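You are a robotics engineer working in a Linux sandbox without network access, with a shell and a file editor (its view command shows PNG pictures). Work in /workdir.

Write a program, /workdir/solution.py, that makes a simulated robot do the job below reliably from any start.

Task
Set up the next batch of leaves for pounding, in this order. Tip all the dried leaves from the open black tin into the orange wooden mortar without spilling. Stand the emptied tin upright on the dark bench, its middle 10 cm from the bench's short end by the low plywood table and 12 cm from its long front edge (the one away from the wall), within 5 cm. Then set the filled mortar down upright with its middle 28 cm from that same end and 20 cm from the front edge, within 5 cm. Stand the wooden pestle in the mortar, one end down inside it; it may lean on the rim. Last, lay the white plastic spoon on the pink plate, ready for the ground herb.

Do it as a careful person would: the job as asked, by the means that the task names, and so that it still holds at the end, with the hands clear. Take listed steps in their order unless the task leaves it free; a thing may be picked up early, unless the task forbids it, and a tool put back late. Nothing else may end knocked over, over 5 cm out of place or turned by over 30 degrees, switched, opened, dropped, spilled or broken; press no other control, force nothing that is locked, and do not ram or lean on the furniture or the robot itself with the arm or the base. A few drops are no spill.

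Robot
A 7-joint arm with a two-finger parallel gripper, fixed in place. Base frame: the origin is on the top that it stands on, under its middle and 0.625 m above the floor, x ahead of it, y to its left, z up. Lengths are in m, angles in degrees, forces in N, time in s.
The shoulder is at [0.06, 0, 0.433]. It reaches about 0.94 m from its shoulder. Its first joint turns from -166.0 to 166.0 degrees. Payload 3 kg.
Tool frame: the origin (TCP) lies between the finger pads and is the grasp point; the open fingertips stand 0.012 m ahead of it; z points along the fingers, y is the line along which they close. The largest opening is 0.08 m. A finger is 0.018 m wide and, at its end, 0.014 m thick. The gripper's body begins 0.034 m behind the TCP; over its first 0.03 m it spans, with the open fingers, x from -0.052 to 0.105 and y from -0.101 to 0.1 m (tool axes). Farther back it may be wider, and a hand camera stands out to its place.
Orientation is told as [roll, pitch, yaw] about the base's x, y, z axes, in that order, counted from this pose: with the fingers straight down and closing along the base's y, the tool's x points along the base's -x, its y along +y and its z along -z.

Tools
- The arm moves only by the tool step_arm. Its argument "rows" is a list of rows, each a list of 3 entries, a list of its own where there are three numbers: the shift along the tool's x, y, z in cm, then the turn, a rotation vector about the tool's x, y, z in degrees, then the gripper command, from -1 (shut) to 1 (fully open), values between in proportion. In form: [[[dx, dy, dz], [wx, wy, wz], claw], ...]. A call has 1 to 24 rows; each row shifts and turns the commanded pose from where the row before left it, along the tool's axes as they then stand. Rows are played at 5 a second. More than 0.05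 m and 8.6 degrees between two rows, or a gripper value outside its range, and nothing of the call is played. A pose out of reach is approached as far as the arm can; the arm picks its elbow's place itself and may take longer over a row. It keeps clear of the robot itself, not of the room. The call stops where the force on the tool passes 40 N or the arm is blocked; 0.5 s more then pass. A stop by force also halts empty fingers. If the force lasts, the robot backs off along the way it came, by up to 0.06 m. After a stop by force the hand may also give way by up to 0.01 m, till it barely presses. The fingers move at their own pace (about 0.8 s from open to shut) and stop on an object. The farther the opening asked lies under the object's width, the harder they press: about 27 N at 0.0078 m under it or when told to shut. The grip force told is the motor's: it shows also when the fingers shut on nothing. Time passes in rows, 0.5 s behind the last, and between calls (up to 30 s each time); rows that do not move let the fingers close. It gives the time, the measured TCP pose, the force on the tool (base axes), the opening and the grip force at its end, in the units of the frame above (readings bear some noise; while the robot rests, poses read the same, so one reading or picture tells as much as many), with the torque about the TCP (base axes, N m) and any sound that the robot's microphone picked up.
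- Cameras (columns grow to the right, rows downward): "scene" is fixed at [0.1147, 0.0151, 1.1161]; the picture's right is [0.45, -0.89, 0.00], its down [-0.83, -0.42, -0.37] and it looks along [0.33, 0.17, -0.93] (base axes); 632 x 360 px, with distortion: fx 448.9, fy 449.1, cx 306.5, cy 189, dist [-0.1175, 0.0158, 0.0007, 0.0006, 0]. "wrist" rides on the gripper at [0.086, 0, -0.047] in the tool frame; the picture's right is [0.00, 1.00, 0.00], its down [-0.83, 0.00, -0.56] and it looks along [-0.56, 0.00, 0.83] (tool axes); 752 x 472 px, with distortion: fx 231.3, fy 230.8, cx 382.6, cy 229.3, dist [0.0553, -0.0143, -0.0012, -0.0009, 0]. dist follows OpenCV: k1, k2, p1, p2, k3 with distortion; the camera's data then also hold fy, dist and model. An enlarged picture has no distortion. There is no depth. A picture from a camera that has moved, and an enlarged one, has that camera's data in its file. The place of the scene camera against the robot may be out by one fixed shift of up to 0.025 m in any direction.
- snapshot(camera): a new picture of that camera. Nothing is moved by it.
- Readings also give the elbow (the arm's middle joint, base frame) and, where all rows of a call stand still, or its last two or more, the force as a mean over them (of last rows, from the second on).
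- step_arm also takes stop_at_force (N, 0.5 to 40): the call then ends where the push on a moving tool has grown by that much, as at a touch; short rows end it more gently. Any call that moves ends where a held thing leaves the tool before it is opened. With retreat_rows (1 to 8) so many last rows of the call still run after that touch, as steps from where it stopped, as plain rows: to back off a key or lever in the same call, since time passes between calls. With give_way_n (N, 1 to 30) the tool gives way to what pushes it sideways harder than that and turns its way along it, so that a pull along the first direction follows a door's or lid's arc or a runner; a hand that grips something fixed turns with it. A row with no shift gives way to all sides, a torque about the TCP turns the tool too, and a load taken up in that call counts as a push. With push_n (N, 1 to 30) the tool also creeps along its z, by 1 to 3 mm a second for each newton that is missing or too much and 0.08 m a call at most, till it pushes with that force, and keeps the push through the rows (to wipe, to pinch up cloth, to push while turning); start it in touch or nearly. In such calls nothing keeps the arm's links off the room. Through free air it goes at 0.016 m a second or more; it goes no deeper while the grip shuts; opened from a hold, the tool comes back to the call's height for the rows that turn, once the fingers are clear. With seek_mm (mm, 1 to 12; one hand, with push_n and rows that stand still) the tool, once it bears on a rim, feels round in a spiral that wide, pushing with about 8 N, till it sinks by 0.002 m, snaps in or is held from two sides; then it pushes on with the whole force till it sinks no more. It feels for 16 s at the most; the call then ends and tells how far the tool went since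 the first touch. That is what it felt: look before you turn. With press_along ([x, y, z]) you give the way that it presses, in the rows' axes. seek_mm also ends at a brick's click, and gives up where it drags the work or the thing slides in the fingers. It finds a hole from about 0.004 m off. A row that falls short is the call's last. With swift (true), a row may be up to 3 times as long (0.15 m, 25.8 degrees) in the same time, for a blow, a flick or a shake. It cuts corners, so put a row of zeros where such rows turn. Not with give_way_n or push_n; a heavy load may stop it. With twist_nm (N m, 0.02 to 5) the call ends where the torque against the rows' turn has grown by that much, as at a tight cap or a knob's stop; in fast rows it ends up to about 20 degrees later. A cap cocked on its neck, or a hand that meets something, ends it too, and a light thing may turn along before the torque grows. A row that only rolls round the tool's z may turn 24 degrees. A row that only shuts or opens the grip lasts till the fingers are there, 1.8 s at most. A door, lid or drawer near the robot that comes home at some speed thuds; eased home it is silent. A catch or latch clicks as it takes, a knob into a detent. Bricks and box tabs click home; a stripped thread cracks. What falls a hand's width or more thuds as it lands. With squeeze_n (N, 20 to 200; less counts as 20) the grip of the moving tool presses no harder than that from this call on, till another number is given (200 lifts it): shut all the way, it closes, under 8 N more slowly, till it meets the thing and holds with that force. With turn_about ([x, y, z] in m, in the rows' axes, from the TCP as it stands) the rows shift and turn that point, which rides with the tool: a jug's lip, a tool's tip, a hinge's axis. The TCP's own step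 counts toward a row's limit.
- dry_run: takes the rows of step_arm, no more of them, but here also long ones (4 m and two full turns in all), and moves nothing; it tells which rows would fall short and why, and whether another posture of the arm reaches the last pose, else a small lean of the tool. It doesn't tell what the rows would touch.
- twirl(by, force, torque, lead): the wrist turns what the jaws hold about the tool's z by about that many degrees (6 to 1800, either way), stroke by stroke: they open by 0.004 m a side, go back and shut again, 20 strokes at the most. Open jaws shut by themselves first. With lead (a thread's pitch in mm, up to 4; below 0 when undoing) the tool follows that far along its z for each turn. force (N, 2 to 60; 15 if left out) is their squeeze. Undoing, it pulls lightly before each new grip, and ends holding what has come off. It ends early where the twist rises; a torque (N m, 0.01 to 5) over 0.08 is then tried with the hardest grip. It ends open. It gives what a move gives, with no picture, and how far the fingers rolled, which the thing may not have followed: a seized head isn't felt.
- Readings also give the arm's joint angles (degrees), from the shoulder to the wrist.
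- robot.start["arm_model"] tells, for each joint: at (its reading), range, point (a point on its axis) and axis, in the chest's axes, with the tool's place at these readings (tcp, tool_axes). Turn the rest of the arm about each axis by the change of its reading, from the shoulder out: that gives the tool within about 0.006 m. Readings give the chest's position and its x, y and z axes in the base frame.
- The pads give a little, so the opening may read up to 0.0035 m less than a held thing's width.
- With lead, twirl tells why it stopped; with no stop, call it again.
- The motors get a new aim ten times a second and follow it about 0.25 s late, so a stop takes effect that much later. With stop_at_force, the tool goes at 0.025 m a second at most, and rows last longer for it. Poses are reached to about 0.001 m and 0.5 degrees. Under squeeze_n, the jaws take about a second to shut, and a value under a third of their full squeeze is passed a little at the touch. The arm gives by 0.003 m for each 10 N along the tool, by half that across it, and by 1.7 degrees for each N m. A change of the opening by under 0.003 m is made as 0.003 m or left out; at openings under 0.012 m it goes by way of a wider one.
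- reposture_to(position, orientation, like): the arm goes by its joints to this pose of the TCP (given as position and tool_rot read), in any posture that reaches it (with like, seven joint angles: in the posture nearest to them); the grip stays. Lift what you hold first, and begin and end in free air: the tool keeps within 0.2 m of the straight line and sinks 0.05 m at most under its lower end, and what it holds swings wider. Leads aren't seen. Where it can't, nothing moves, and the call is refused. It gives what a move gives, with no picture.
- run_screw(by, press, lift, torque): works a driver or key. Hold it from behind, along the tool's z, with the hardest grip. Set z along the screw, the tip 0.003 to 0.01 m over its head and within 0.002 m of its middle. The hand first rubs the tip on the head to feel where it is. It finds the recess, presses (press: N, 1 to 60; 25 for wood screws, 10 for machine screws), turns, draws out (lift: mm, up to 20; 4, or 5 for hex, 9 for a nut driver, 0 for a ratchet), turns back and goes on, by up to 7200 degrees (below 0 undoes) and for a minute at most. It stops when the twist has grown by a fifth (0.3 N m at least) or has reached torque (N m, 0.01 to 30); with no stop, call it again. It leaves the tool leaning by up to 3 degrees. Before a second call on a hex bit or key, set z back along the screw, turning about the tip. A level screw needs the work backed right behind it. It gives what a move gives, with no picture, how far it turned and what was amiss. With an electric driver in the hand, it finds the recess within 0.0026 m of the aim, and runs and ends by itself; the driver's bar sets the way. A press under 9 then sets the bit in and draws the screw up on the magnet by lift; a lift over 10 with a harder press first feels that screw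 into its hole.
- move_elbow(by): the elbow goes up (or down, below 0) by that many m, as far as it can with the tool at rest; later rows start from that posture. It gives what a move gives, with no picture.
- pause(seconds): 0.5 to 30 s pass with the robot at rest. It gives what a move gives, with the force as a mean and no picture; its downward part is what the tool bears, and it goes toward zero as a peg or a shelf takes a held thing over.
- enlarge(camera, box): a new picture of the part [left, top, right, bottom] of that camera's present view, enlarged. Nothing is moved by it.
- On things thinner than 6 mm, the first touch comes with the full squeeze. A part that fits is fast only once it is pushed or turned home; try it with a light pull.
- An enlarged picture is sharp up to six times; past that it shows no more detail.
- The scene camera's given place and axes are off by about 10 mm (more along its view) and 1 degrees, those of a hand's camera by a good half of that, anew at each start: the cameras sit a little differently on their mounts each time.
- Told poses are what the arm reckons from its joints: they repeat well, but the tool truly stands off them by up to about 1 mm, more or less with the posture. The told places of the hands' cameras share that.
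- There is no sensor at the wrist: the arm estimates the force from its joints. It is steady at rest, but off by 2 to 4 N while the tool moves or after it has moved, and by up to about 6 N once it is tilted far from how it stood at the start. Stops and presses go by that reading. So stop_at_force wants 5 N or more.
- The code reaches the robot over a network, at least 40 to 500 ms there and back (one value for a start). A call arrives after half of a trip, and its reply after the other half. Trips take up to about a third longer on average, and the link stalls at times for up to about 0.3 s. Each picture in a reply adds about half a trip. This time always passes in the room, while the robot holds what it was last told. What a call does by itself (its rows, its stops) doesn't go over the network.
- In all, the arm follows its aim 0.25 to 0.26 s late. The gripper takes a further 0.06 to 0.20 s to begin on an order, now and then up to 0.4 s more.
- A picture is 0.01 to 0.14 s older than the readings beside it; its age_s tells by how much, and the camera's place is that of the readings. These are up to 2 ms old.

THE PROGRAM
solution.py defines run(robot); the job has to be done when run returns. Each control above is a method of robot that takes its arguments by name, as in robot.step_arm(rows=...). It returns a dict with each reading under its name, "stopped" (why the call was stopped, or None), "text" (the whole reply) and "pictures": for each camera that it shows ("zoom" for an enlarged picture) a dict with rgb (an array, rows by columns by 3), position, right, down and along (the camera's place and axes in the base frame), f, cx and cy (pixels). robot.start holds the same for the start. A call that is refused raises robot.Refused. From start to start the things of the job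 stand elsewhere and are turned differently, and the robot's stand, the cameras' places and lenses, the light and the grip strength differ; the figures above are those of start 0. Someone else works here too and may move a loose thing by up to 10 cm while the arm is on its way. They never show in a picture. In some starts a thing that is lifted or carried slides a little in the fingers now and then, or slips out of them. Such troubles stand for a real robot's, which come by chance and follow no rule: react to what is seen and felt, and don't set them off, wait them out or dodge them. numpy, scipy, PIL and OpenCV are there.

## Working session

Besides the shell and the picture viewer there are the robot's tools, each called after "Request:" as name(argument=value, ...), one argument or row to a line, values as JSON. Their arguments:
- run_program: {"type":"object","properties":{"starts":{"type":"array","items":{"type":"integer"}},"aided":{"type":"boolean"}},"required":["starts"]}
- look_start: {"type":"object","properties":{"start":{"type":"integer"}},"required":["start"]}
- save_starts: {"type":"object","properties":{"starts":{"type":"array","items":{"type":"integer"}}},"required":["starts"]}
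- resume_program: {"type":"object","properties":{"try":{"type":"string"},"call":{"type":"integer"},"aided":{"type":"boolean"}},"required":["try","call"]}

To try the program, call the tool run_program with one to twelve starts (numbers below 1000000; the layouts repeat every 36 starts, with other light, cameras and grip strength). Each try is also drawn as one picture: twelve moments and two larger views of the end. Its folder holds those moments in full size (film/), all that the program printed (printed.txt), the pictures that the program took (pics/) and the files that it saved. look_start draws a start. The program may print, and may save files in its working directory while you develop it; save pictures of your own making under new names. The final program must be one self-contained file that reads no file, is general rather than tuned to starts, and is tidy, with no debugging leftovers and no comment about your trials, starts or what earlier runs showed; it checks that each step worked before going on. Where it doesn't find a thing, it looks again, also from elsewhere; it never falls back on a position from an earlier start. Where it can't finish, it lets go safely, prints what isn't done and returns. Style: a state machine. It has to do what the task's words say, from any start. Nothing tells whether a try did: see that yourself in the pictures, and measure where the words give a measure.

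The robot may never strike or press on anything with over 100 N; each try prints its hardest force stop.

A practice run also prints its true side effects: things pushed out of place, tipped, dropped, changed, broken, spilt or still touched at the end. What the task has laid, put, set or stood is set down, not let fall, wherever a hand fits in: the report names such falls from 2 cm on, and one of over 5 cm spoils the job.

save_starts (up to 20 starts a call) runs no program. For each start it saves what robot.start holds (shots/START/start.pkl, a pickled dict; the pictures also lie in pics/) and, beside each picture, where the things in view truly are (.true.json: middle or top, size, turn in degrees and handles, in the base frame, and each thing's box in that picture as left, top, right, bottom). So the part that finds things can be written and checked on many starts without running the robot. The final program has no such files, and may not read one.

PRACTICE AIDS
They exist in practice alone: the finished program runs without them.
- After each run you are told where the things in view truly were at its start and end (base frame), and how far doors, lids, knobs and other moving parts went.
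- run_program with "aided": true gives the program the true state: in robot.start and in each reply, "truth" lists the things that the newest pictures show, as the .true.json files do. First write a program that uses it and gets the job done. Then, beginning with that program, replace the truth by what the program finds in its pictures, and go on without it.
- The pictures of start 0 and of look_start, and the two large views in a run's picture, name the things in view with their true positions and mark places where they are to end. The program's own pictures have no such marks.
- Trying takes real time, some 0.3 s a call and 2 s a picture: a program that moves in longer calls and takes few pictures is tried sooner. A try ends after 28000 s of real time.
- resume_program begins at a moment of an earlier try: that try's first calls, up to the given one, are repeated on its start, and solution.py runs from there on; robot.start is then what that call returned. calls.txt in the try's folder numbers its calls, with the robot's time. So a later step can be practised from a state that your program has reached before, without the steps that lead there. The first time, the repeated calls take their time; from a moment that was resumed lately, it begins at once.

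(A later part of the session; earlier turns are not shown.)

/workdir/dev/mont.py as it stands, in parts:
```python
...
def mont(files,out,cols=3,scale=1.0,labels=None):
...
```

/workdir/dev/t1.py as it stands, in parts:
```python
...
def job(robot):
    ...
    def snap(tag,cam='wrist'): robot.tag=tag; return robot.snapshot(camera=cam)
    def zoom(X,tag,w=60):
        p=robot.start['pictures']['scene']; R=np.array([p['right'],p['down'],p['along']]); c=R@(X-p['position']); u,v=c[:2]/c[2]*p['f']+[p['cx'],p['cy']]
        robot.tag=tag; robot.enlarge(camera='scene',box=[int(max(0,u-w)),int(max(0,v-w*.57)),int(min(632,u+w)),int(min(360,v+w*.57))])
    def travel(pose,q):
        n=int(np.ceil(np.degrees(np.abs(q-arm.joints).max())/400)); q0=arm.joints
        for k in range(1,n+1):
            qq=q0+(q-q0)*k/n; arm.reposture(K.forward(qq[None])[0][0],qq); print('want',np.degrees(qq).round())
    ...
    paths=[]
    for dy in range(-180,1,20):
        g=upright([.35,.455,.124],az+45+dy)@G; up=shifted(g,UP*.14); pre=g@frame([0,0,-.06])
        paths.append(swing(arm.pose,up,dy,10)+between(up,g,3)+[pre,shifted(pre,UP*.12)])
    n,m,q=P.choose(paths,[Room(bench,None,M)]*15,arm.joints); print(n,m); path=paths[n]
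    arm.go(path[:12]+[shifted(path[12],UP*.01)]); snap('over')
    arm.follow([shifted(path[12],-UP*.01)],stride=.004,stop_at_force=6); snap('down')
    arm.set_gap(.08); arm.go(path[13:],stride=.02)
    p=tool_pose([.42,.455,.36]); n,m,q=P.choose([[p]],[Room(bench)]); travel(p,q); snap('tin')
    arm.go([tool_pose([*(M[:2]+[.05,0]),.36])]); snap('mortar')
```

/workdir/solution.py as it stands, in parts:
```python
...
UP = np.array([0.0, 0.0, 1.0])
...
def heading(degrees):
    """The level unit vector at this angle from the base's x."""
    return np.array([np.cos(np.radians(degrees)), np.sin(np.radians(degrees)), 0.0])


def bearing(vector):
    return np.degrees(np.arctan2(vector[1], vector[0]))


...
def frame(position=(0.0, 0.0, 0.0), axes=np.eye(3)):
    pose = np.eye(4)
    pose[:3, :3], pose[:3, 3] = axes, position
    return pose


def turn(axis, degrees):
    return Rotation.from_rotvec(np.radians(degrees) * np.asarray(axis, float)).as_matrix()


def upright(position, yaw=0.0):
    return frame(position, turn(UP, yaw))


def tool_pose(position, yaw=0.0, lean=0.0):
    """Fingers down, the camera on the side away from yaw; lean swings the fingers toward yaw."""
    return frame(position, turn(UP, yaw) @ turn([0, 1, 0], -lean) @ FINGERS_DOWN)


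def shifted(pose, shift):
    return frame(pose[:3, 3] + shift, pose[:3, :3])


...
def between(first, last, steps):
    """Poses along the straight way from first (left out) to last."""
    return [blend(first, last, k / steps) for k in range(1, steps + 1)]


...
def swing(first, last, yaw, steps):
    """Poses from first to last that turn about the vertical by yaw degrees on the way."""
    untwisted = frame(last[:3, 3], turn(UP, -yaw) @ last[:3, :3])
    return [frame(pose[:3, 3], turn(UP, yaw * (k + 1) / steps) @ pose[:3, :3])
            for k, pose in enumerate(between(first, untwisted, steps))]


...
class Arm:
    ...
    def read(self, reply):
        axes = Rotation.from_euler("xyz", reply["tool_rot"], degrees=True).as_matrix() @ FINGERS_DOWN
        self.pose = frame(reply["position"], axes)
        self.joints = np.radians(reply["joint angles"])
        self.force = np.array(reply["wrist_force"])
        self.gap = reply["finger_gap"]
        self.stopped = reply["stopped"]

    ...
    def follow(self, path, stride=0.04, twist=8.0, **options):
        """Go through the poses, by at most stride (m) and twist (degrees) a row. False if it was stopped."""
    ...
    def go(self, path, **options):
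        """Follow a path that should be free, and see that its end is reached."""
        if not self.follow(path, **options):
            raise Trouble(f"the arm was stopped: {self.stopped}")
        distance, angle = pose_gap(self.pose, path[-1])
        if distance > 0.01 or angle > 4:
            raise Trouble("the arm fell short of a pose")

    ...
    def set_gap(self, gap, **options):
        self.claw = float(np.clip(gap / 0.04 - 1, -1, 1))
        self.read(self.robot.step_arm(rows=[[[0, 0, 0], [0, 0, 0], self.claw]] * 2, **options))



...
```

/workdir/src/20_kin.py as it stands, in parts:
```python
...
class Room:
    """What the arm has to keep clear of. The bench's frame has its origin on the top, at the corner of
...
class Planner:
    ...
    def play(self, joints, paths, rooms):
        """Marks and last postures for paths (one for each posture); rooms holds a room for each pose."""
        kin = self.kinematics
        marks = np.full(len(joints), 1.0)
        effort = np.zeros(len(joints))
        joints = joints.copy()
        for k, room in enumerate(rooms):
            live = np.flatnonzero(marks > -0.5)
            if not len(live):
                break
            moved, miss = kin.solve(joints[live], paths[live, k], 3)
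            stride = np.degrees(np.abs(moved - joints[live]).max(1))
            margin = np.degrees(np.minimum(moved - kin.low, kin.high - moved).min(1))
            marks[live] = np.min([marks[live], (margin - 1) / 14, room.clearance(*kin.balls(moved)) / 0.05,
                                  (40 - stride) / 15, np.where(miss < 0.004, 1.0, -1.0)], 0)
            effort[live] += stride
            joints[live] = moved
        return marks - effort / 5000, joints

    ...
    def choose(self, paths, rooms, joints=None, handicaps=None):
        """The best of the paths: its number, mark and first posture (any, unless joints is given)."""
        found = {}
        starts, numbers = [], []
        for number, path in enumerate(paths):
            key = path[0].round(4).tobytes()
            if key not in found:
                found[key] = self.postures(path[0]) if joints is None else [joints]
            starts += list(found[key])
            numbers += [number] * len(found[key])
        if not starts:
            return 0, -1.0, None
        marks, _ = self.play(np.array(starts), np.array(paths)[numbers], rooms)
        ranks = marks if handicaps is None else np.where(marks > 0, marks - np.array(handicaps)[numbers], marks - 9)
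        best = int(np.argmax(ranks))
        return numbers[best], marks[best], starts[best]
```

```bash
cd /workdir; cat > dev/show.py <<'E'
import pickle,cv2,sys,numpy as np
sys.path.insert(0,'/workdir/dev'); from mont import mont
def load(run):
    import glob
    L=pickle.load(open(glob.glob(f'/workdir/runs/{int(run):03d}_*/log.pkl')[0],'rb'))
    for l in L: l['pic']['rgb']=cv2.imdecode(l['pic']['rgb'],1)
    return L
if __name__=='__main__':
    L=load(sys.argv[1]); cols=int(sys.argv[2]); sc=float(sys.argv[3]); sel=sys.argv[4:]
    if sel: L=[l for l in L if str(l['n']) in sel or l['tag'] in sel or l['cam'] in sel]
    mont([l['pic']['rgb'][:,:,::-1] for l in L],'/workdir/dev/m1.png',cols,sc,['%d %s'%(l['n'],l['tag']) for l in L])
E
head -22 runs/005_start16/printed.txt | cut -c1-220; python3 dev/show.py 5 5 0.52
```

```text
(0, 120, 157.0) 0.8425298883455927 [  46.   41.  -25.   80.   56.  111. -141.] 0.3141176700592041
   #1 repo t6 p[0.5063, 0.4195, 0.3585] F[-2.8, 0.6, 4.8] T[-0.46, -0.7, 0.27] gap 0.0800/0 q[48, 42, -27, 79, 57, 112, -141] 
want [  46.   41.  -25.   80.   56.  111. -141.]
   #3 step4 t8 p[0.5068, 0.4185, 0.2393] F[-2.5, -0.4, 4.8] T[-0.43, -0.73, 0.11] gap 0.0800/0 q[47, 52, -25, 79, 59, 105, -148] 
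   #5 step8 t10 p[0.4585, 0.4402, 0.2088] F[-1.4, -2.1, 4.1] T[-0.09, -0.58, 0.01] gap 0.0800/0 q[53, 50, -25, 88, 61, 98, -151] 
   #8 step2 t12 p[0.4584, 0.4403, 0.2089] F[-2.1, -1.7, 4.3] T[0.11, -0.54, -0.08] gap 0.0735/39 q[53, 50, -25, 88, 61, 98, -151] mean force: [-1.9, -2.03, 4.16]
   #10 step7 t14 p[0.4584, 0.4393, 0.3485] F[-2.1, 0.1, -0.7] T[-0.44, -0.38, 0.27] gap 0.0735/39 q[54, 36, -27, 90, 57, 105, -142] 
   #12 step2 t15 p[0.4583, 0.4395, 0.3488] F[-2.0, 0.4, -0.5] T[-0.5, -0.38, 0.26] gap 0.0735/39 q[54, 36, -27, 90, 57, 105, -142] mean force: [-1.97, 0.42, -0.43]
   #13 step2 t16 p[0.4583, 0.4395, 0.3488] F[-2.0, 0.4, -0.4] T[-0.49, -0.37, 0.25] gap 0.0735/39 q[54, 36, -27, 90, 57, 105, -142] mean force: [-1.97, 0.42, -0.43]
   #14 step2 t17 p[0.4583, 0.4395, 0.3488] F[-2.0, 0.4, -0.4] T[-0.49, -0.38, 0.26] gap 0.0735/39 q[54, 36, -27, 90, 57, 105, -142] mean force: [-1.99, 0.41, -0.42]
   #15 step13 t20 p[0.4273, 0.0902, 0.3422] F[-1.9, 0.5, 1.8] T[-0.35, -0.59, 0.19] gap 0.0735/39 q[44, 19, -43, 118, 24, 109, -175] 
   #17 step13 t24 p[0.4266, 0.0946, 0.3424] F[-3.1, 0.7, -0.1] T[-0.1, -0.37, 0.19] gap 0.0733/39 q[59, 1, -39, 130, -10, 86, -122] 
   #19 step11 t26 p[0.4194, 0.1066, 0.325] F[-3.3, -0.9, 0.3] T[0.16, -0.21, 0.23] gap 0.0733/39 q[62, 3, -35, 133, -20, 84, -102] 
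   #21 step9 t29 p[0.4112, 0.1183, 0.3066] F[-2.3, 0.1, 0.3] T[0.17, -0.01, 0.08] gap 0.0733/39 q[69, 8, -36, 133, -24, 85, -89] 
   #24 step9 t31 p[0.4036, 0.1343, 0.3114] F[-2.4, -0.1, -2.3] T[0.06, 0.28, 0.07] gap 0.0733/39 q[73, 13, -34, 131, -28, 92, -77] 
   #26 step9 t34 p[0.3951, 0.1487, 0.3125] F[-1.7, -0.9, -1.5] T[0.12, 0.04, 0.06] gap 0.0733/39 q[76, 20, -32, 127, -30, 99, -68] 
   #28 step9 t36 p[0.3858, 0.1637, 0.3087] F[-0.1, -1.6, -1.3] T[-0.02, 0.31, 0.0] gap 0.0733/39 q[80, 29, -33, 123, -30, 106, -59] 
   #30 step9 t39 p[0.3789, 0.1755, 0.3047] F[0.4, -1.5, 1.5] T[0.13, 0.27, -0.07] gap 0.0733/39 q[82, 39, -32, 118, -30, 113, -52] 
   #33 step23 t44 p[0.4278, 0.0924, 0.3434] F[-2.4, -1.6, 2.9] T[-0.16, -0.66, 0.2] gap 0.0733/39 q[45, 19, -44, 118, 24, 109, -174] 
9 0.8683830220013923
   #35 step14 t49 p[0.3673, 0.449, 0.2186] F[-3.0, 0.8, 3.6] T[-0.47, -0.64, 0.25] gap 0.0733/39 q[61, 41, -24, 101, 57, 95, -154] 
   #37 step6 t50 p[0.3677, 0.4491, 0.2181] F[-3.1, 0.1, 4.5] T[-0.41, -0.7, 0.3] gap 0.0733/38 q[60, 41, -24, 101, 57, 95, -154] stopped in row 3: the force on the tool changed by as much as was asked; the commanded pose
```

View /workdir/dev/m1.png

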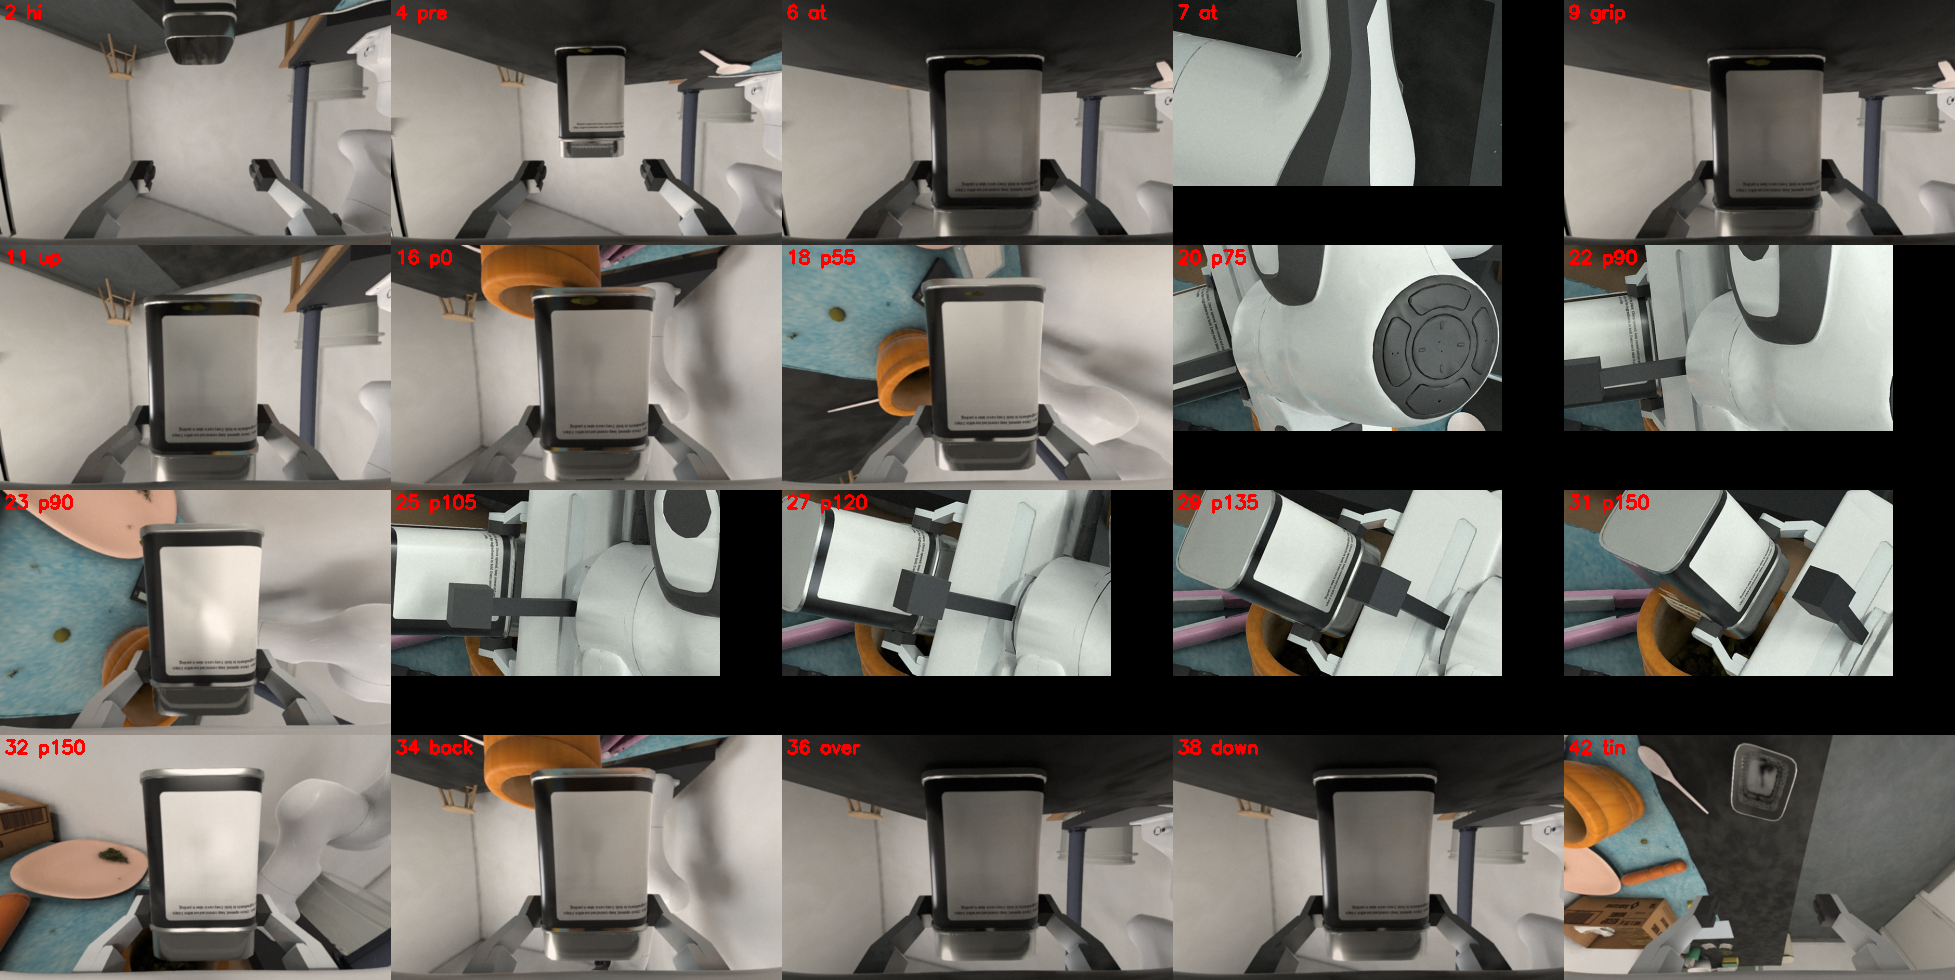

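```bash
cd /workdir
python3 - <<'E'
s=open('/workdir/src/20_kin.py').read()
s=s.replace("""            effort[live] += stride
""","""            effort[live] += stride / 5000 + np.abs(moved[:, 2]) / (4 * len(rooms))
""").replace("return marks - effort / 5000, joints","return marks, effort")
s=s.replace('''"""Marks and last postures for paths''','''"""Marks and efforts of paths''')
s=s.replace("""        marks, _ = self.play(np.array(starts), np.array(paths)[numbers], rooms)
        ranks = marks if handicaps is None else np.where(marks > 0, marks - np.array(handicaps)[numbers], marks - 9)
        best = int(np.argmax(ranks))
""","""        marks, efforts = self.play(np.array(starts), np.array(paths)[numbers], rooms)
        if handicaps is not None:
            efforts += np.array(handicaps)[numbers]
        best = int(np.argmax(np.where(marks > 0.1, marks - efforts, marks - 9)))
""")
open('/workdir/src/20_kin.py','w').write(s)
t=open('/workdir/dev/t1.py').read()
t=t[:t.index("    p=tool_pose([.42,.455,.36])")]
t+='''
    tin=upright([.35,.455,.124],az+45-180+20*n)
    # mortar
    goal=np.array([.53,.375,.124]); paths=[]; info=[]
    for a in range(0,360,30):
      for flip in (90,-90):
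        GM=upright([0,0,0],a)@tool_pose([.055,0,.111-.022],flip)
        g=upright(M)@GM; hi=shifted(g,UP*.12); up=shifted(g,UP*.05); dn=upright(goal)@GM
        paths.append([hi,shifted(g,UP*.06),g,up]+between(up,shifted(dn,UP*.05),4)+[dn,shifted(dn,UP*.12)]); info.append((a,flip))
    n,m,q=P.choose(paths,[Room(bench,tin)]*10); path=paths[n]; print(info[n],m)
    travel(path[0],q); snap('mhi'); arm.set_gap(.045); arm.go(path[1:2]); snap('mpre'); arm.go(path[2:3],stride=.015); arm.set_gap(0); snap('mgrip')
    arm.go(path[3:4],stride=.012); snap('mup'); zoom(M+UP*.1,'mup'); print(robot.truth['wooden mortar'])
    arm.go(path[4:8],stride=.025); snap('mover'); print(robot.truth['wooden mortar'])
    arm.follow([shifted(path[8],-UP*.01)],stride=.005,stop_at_force=12); snap('mdown'); print(robot.truth['wooden mortar'])
    arm.set_gap(.04); arm.go(path[9:],stride=.02); snap('mdone'); print(robot.truth['wooden mortar'])
    M=np.array(T['wooden mortar']['centre'])*[1,1,0]+[0,0,.124]
    t=T['wooden pestle']; ax=-heading(t['yaw']); foot=np.array(t['centre'])-ax*.097
    lying=frame(foot,np.c_[-UP,np.cross(ax,-UP),ax]); paths=[];info=[]
    for al in (10,20):
      for cam in (180,):
        GP=tool_pose([0,0,.14],0,90-al)@upright([0,0,0],cam)
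        g=lying@GP; hi=shifted(g,UP*.16); 
        for dy in range(-240,241,20):
            yaw=bearing(-ax)+dy
            over=upright(M+UP*.135,yaw)@GP; dn=upright(M+UP*.026,yaw)@GP; back=dn@frame([0,0,-.07])
            mid=frame(upright(M+UP*.15,yaw)[:3,3]*0+(hi[:3,3]+over[:3,3])/2*[1,1,0]+UP*.36,turn(UP,dy)@g[:3,:3])
            paths.append([hi,shifted(g,UP*.07),g,shifted(g,UP*.07),hi]+swing(hi,mid,dy,10)+between(mid,over,6)+between(over,dn,2)+[back,shifted(back,UP*.1)]); info.append((al,cam,dy,yaw,GP))
    n,m,q=P.choose(paths,[Room(bench,tin,M)]*25); path=paths[n]; print(info[n][:4],m); GP=info[n][4]; yaw=info[n][3]
    if m<0: return
    travel(path[0],q); snap('phi'); arm.set_gap(.06); arm.go(path[1:2]); snap('ppre'); arm.go(path[2:3],stride=.015); arm.set_gap(0); snap('pgrip')
    arm.go(path[3:5],stride=.02); snap('pup'); arm.go(path[5:21],stride=.03); snap('pover'); print(robot.truth['wooden pestle'])
    arm.follow([path[22]],stride=.005,stop_at_force=8); snap('pdown'); zoom(M+UP*.13,'pdown',80); print(robot.truth['wooden pestle'], (arm.pose@np.linalg.inv(GP))[:3,3]-M)
    arm.set_gap(.05); snap('prel');  arm.set_gap(.08); arm.go(path[23:],stride=.02); snap('pdone'); zoom(M+UP*.13,'pdone',80);print(robot.truth['wooden pestle'])
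    t=T['plastic spoon']; paths=[];info=[]; plate=np.array(T['pink plate']['centre'])*[1,1,0]+[0,.03,.131]
    for flip in (0,180):
      for lean in (0,-25,25):
        g=tool_pose(np.array(t['centre'])*[1,1,0]+UP*(.124+.012*np.cos(np.radians(lean))+.009*abs(np.sin(np.radians(lean)))),t['yaw']+flip,lean); hi=shifted(g,UP*.2)
        for dy in range(-180,181,30):
            dn=frame(plate+UP*(g[2,3]-.124),turn(UP,dy)@g[:3,:3]); up=shifted(g,UP*.15)
            paths.append([hi,shifted(g,UP*.06),g,shifted(g,UP*.07),up]+swing(up,shifted(dn,UP*.15),dy,8)+between(shifted(dn,UP*.15),dn,2)); info.append((flip,lean,dy))
    n,m,q=P.choose(paths,[Room(bench,tin,M,True)]*15,handicaps=[abs(i[1])/200 for i in info]); path=paths[n]; print(info[n],m)
    if m<0: return
    travel(path[0],q); snap('shi'); arm.set_gap(.035); arm.go(path[1:2]); snap('spre'); arm.go([shifted(path[2],UP*.012)],stride=.015)
    arm.follow([shifted(path[2],-UP*.005)],stride=.003,stop_at_force=5); arm.go([shifted(arm.pose,UP*.001)]); arm.set_gap(0); snap('sgrip')
    arm.go(path[3:5],stride=.02); snap('sup'); arm.go(path[5:14]+[shifted(path[14],UP*.02)]); snap('sover')
    arm.follow([shifted(path[14],-UP*.01)],stride=.003,stop_at_force=5); arm.set_gap(.03); arm.go([shifted(arm.pose,UP*.15)]); snap('sdone')
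'''
open('/workdir/dev/t1.py','w').write(t)
E
cat src/[0-3]*.py dev/spy.py dev/t1.py > solution.py
```

```text
(no output)
```

Request:
run_program(
  starts=[4],
  aided=true,
)

```text
start 4: the program ran to its end; ended at 106 s after 80 calls; force stops 0; side effects: none; picture: runs/006_start4/film.png
truly, at the start (base frame, m): dried leaf tin middle [0.538, 0.365, 0.181], turned -120.0 degrees; wooden mortar middle [0.376, 0.154, 0.181], turned 180.0 degrees; bench front strip top [0.88, 0.445, 0.124], turned 180.0 degrees; wooden pestle middle [0.577, 0.137, 0.141], turned -74.0 degrees; mortar top [0.376, 0.154, 0.151], turned 180.0 degrees; plastic spoon middle [0.374, 0.303, 0.126], turned -42.0 degrees; pink plate middle [0.55, -0.075, 0.136], turned 173.0 degrees
truly, at the end (base frame, m): dried leaf tin middle [0.349, 0.454, 0.181], turned -105.0 degrees; wooden mortar middle [0.534, 0.381, 0.18], turned -180.0 degrees; bench front strip top [0.88, 0.445, 0.124], turned 180.0 degrees; wooden pestle middle [0.565, 0.368, 0.242], turned 156.0 degrees; mortar top [0.534, 0.381, 0.15], turned -180.0 degrees; plastic spoon middle [0.374, 0.303, 0.126], turned -42.0 degrees; pink plate middle [0.55, -0.075, 0.136], turned 173.0 degrees
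truly, parts that move: sealer jaw turns from 15 (shut) to 0 (open) degrees: 14.7 at the start, 14.7 to 14.7 on the way, 14.7 at the end; sealer power key slides from 0 (shut) to 2 (open) mm: -0 at the start, -0 to -0 on the way, -0 at the end; scale tare key slides from 0 (shut) to 1 (open) mm: -0 at the start, -0 to -0 on the way, -0 at the end; scale power key slides from 0 (shut) to 1 (open) mm: -0 at the start, -0 to -0 on the way, -0 at the end
: -180.0, 'tilt': 0, 'foot_top_z': [0.124, 0.235]}
(20, 180, 40, np.float64(-34.0)) 0.9738736597362365
   #59 repo t78 p[0.5651, 0.1788, 0.301] F[-0.7, 1.0, -1.3] T[-0.19, 0.08, -0.19] gap 0.0396/0 q[90, 24, -67, 128, 4, 46, 96] 
want [ 91.  25. -68. 127.   4.  46.  95.]
   #61 step2 t79 p[0.5652, 0.1787, 0.3009] F[-0.8, 1.0, -1.3] T[-0.18, 0.08, -0.17] gap 0.0597/0 q[90, 24, -67, 128, 4, 46, 96] mean force: [-0.72, 0.98, -1.34]
   #62 step4 t81 p[0.5656, 0.1776, 0.2113] F[-0.7, 0.3, 0.3] T[-0.38, 0.06, 0.0] gap 0.0597/0 q[78, 34, -53, 128, 12, 35, 93] 
   #64 step6 t82 p[0.5642, 0.1785, 0.1402] F[0.1, 0.2, 1.7] T[-0.04, 0.04, 0.04] gap 0.0597/0 q[70, 42, -44, 126, 18, 29, 91] 
   #65 step2 t84 p[0.5642, 0.1785, 0.1404] F[-0.5, -0.3, 1.1] T[-0.04, 0.04, 0.05] gap 0.0320/25 q[70, 42, -44, 126, 18, 29, 91] mean force: [-0.29, -0.09, 1.48]
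   #67 step10 t87 p[0.5645, 0.1785, 0.3019] F[-0.1, 0.4, -2.7] T[0.06, 0.11, -0.24] gap 0.0320/25 q[90, 24, -67, 128, 3, 46, 96] 
   #69 step24 t92 p[0.5366, 0.3623, 0.3903] F[0.6, 0.6, -1.5] T[-0.16, 0.01, -0.08] gap 0.0320/25 q[94, 28, -45, 108, -48, 74, -30] 
   #70 step5 t94 p[0.5333, 0.3821, 0.3984] F[0.8, 0.8, -1.4] T[-0.01, 0.02, -0.06] gap 0.0320/24 q[95, 22, -44, 115, -64, 66, -54] 
{'name': 'wooden pestle', 'centre': [0.532, 0.383, 0.354], 'size': [0.194, 0.035, 0.035], 'yaw': 160.0, 'tilt': 89, 'foot_top_z': [0.257, 0.451]}
   #72 step23 t99 p[0.5349, 0.3807, 0.2932] F[1.6, 1.6, 4.7] T[-0.25, 0.17, -0.2] gap 0.0320/25 q[91, 34, -40, 115, -62, 58, -45] stopped in row 23: the force on the tool changed by as much as was asked; the commanded pose now lies on the row's line, as far along as the tool got
{'name': 'wooden pestle', 'centre': [0.534, 0.382, 0.249], 'size': [0.194, 0.035, 0.035], 'yaw': 155.0, 'tilt': 90, 'foot_top_z': [0.152, 0.346]} [ 1.33699305e-03 -9.38283804e-05  2.92008338e-02]
   #75 step2 t101 p[0.5349, 0.3807, 0.2934] F[1.6, 1.9, 1.2] T[-0.23, 0.15, -0.22] gap 0.0501/0 q[91, 34, -40, 115, -62, 58, -46] mean force: [1.7, 1.84, 1.64]
   #77 step2 t103 p[0.5349, 0.3807, 0.2934] F[1.6, 1.9, 1.2] T[-0.21, 0.16, -0.21] gap 0.0800/0 q[91, 34, -40, 115, -62, 58, -46] mean force: [1.66, 1.86, 1.17]
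   #78 step10 t105 p[0.4794, 0.4182, 0.414] F[1.7, 1.1, -0.3] T[0.15, -0.15, -0.27] gap 0.0800/0 q[99, 20, -40, 114, -61, 73, -55] 
{'name': 'wooden pestle', 'centre': [0.565, 0.368, 0.242], 'size': [0.194, 0.035, 0.035], 'yaw': 156.0, 'tilt': 65, 'foot_top_z': [0.146, 0.339]}
(180, -25, 0) -0.33385552527694795
```

```bash
cd /workdir; sed -n '6,44p' runs/006_start4/printed.txt | grep -v -E '#(1[2-4]|2[0-9]) ' | cut -c1-170; python3 dev/show.py 6 5 0.52 grip up p55 p120 p135 p150 mhi mpre mgrip mup mdown mdone phi ppre pup pover pdown pdone
```

```text
   #8 step2 t10 p[0.5546, 0.3546, 0.2097] F[-1.4, 0.1, 0.8] T[0.33, 0.15, -0.34] gap 0.0735/25 q[23, 51, -1, 81, 44, 94, -144] mean force: [-1.58, 0.06, -0.14]
   #10 step7 t12 p[0.5542, 0.3559, 0.3487] F[-2.9, -0.2, -3.5] T[0.07, -0.17, -0.5] gap 0.0735/24 q[22, 38, -1, 82, 44, 103, -137] 
   #15 step10 t18 p[0.4454, 0.113, 0.3433] F[-3.4, 0.3, -3.2] T[0.13, -0.14, -0.18] gap 0.0735/25 q[16, 20, -4, 109, 8, 111, -175] 
   #17 step13 t21 p[0.4451, 0.1148, 0.3429] F[0.7, 0.2, -1.4] T[0.04, 0.07, -0.21] gap 0.0735/25 q[26, 2, -1, 130, -18, 83, -132] 
   #19 step11 t24 p[0.4322, 0.1237, 0.3246] F[1.0, 0.9, -1.5] T[0.01, 0.17, -0.33] gap 0.0735/25 q[30, 1, 3, 136, -30, 79, -110] 
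   #30 step9 t37 p[0.3703, 0.1766, 0.3043] F[-0.8, 1.7, -2.5] T[0.09, -0.18, 0.04] gap 0.0735/25 q[52, 27, 6, 128, -50, 116, -38] 
   #33 step23 t42 p[0.4463, 0.1129, 0.3429] F[-1.0, 0.0, -3.3] T[-0.04, -0.09, -0.17] gap 0.0735/25 q[17, 20, -4, 110, 8, 110, -175] 
8 0.881500193777065
   #35 step13 t46 p[0.3673, 0.4504, 0.2189] F[-2.0, -0.8, -1.9] T[0.08, -0.22, -0.51] gap 0.0735/25 q[36, 38, 5, 102, 43, 84, -147] 
   #37 step6 t47 p[0.3675, 0.4495, 0.2097] F[-3.7, -0.9, -3.5] T[0.29, -0.01, -0.36] gap 0.0735/25 q[36, 39, 5, 102, 43, 84, -147] stopped in row 5: the force on the tool
   #39 step2 t48 p[0.3674, 0.4496, 0.2097] F[-3.3, -0.9, -1.2] T[0.3, 0.08, -0.34] gap 0.0800/0 q[36, 39, 5, 102, 43, 84, -147] mean force: [-3.4, -0.95, -1.65]
   #40 step11 t51 p[0.419, 0.4363, 0.3591] F[-2.1, 0.3, -1.8] T[0.23, 0.01, -0.38] gap 0.0800/0 q[32, 30, 5, 94, 41, 99, -139] 
(60, 90) 1.0
   #41 repo t54 p[0.4038, 0.2013, 0.334] F[0.8, 1.6, 0.0] T[-0.12, 0.15, -0.39] gap 0.0800/0 q[31, -18, -1, 153, 0, 44, -119] 
want [  30.  -17.    0.  153.    0.   44. -120.]
   #43 step2 t56 p[0.404, 0.2015, 0.3341] F[0.5, 1.7, -0.8] T[-0.15, 0.1, -0.38] gap 0.0450/0 q[31, -17, -1, 153, 0, 44, -119] mean force: [0.51, 1.79, -0.81]
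   #44 step3 t57 p[0.403, 0.2015, 0.274] F[-0.3, 0.9, 1.3] T[-0.22, 0.02, 0.0] gap 0.0450/0 q[32, -9, -1, 156, 0, 33, -119] 
   #46 step6 t59 p[0.4036, 0.2017, 0.2137] F[-0.9, 0.3, 0.5] T[-0.19, -0.1, 0.0] gap 0.0450/0 q[31, 2, -1, 157, 0, 22, -120] 
   #47 step2 t60 p[0.4035, 0.2016, 0.2139] F[-0.7, 0.6, 1.3] T[-0.52, 0.16, -0.17] gap 0.0147/25 q[31, 2, -1, 156, 0, 23, -119] mean force: [-0.78, 0.54, 1.07]
   #49 step6 t62 p[0.4032, 0.2018, 0.264] F[-1.3, -0.7, -4.0] T[0.14, -0.36, -0.28] gap 0.0137/25 q[31, -8, -1, 157, 0, 30, -120] 
{'name': 'wooden mortar', 'centre': [0.378, 0.159, 0.225], 'size': [0.123, 0.121, 0.111], 'yaw': 180.0, 'tilt': 5, 'foot_top_z': [0.162, 0.289]}
   #52 step12 t65 p[0.5586, 0.4223, 0.2621] F[-0.4, -0.6, -4.0] T[0.27, -0.24, -0.17] gap 0.0137/25 q[36, 30, 4, 103, -3, 48, -108] 
{'name': 'wooden mortar', 'centre': [0.533, 0.379, 0.224], 'size': [0.123, 0.121, 0.111], 'yaw': 180.0, 'tilt': 5, 'foot_top_z': [0.162, 0.286]}
   #54 step13 t69 p[0.5584, 0.4234, 0.2201] F[-0.2, 1.0, -1.9] T[-0.08, 0.04, -0.04] gap 0.0137/25 q[37, 34, 4, 103, -4, 44, -107] stopped in row 12: the force on the too
{'name': 'wooden mortar', 'centre': [0.533, 0.38, 0.183], 'size': [0.123, 0.121, 0.111], 'yaw': 180.0, 'tilt': 4, 'foot_top_z': [0.122, 0.244]}
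   #56 step2 t70 p[0.5576, 0.4221, 0.2192] F[-0.1, 0.7, -0.3] T[-0.08, 0.06, -0.09] gap 0.0396/0 q[36, 34, 5, 104, -4, 43, -107] mean force: [0.07, 0.86, -0.3]
   #57 step7 t72 p[0.5572, 0.423, 0.3331] F[0.1, 1.9, -0.2] T[-0.22, -0.02, -0.2] gap 0.0396/0 q[35, 24, 6, 101, -3, 55, -108] 
{'name': 'wooden mortar', 'centre': [0.534, 0.381, 0.18], 'size': [0.123, 0.121, 0.111], 'yaw': -180.0, 'tilt': 0, 'foot_top_z': [0.124, 0.235]}
(20, 180, 40, np.float64(-34.0)) 0.9738736597362365
   #59 repo t78 p[0.5651, 0.1788, 0.301] F[-0.7, 1.0, -1.3] T[-0.19, 0.08, -0.19] gap 0.0396/0 q[90, 24, -67, 128, 4, 46, 96] 
want [ 91.  25. -68. 127.   4.  46.  95.]
   #61 step2 t79 p[0.5652, 0.1787, 0.3009] F[-0.8, 1.0, -1.3] T[-0.18, 0.08, -0.17] gap 0.0597/0 q[90, 24, -67, 128, 4, 46, 96] mean force: [-0.72, 0.98, -1.34]
```

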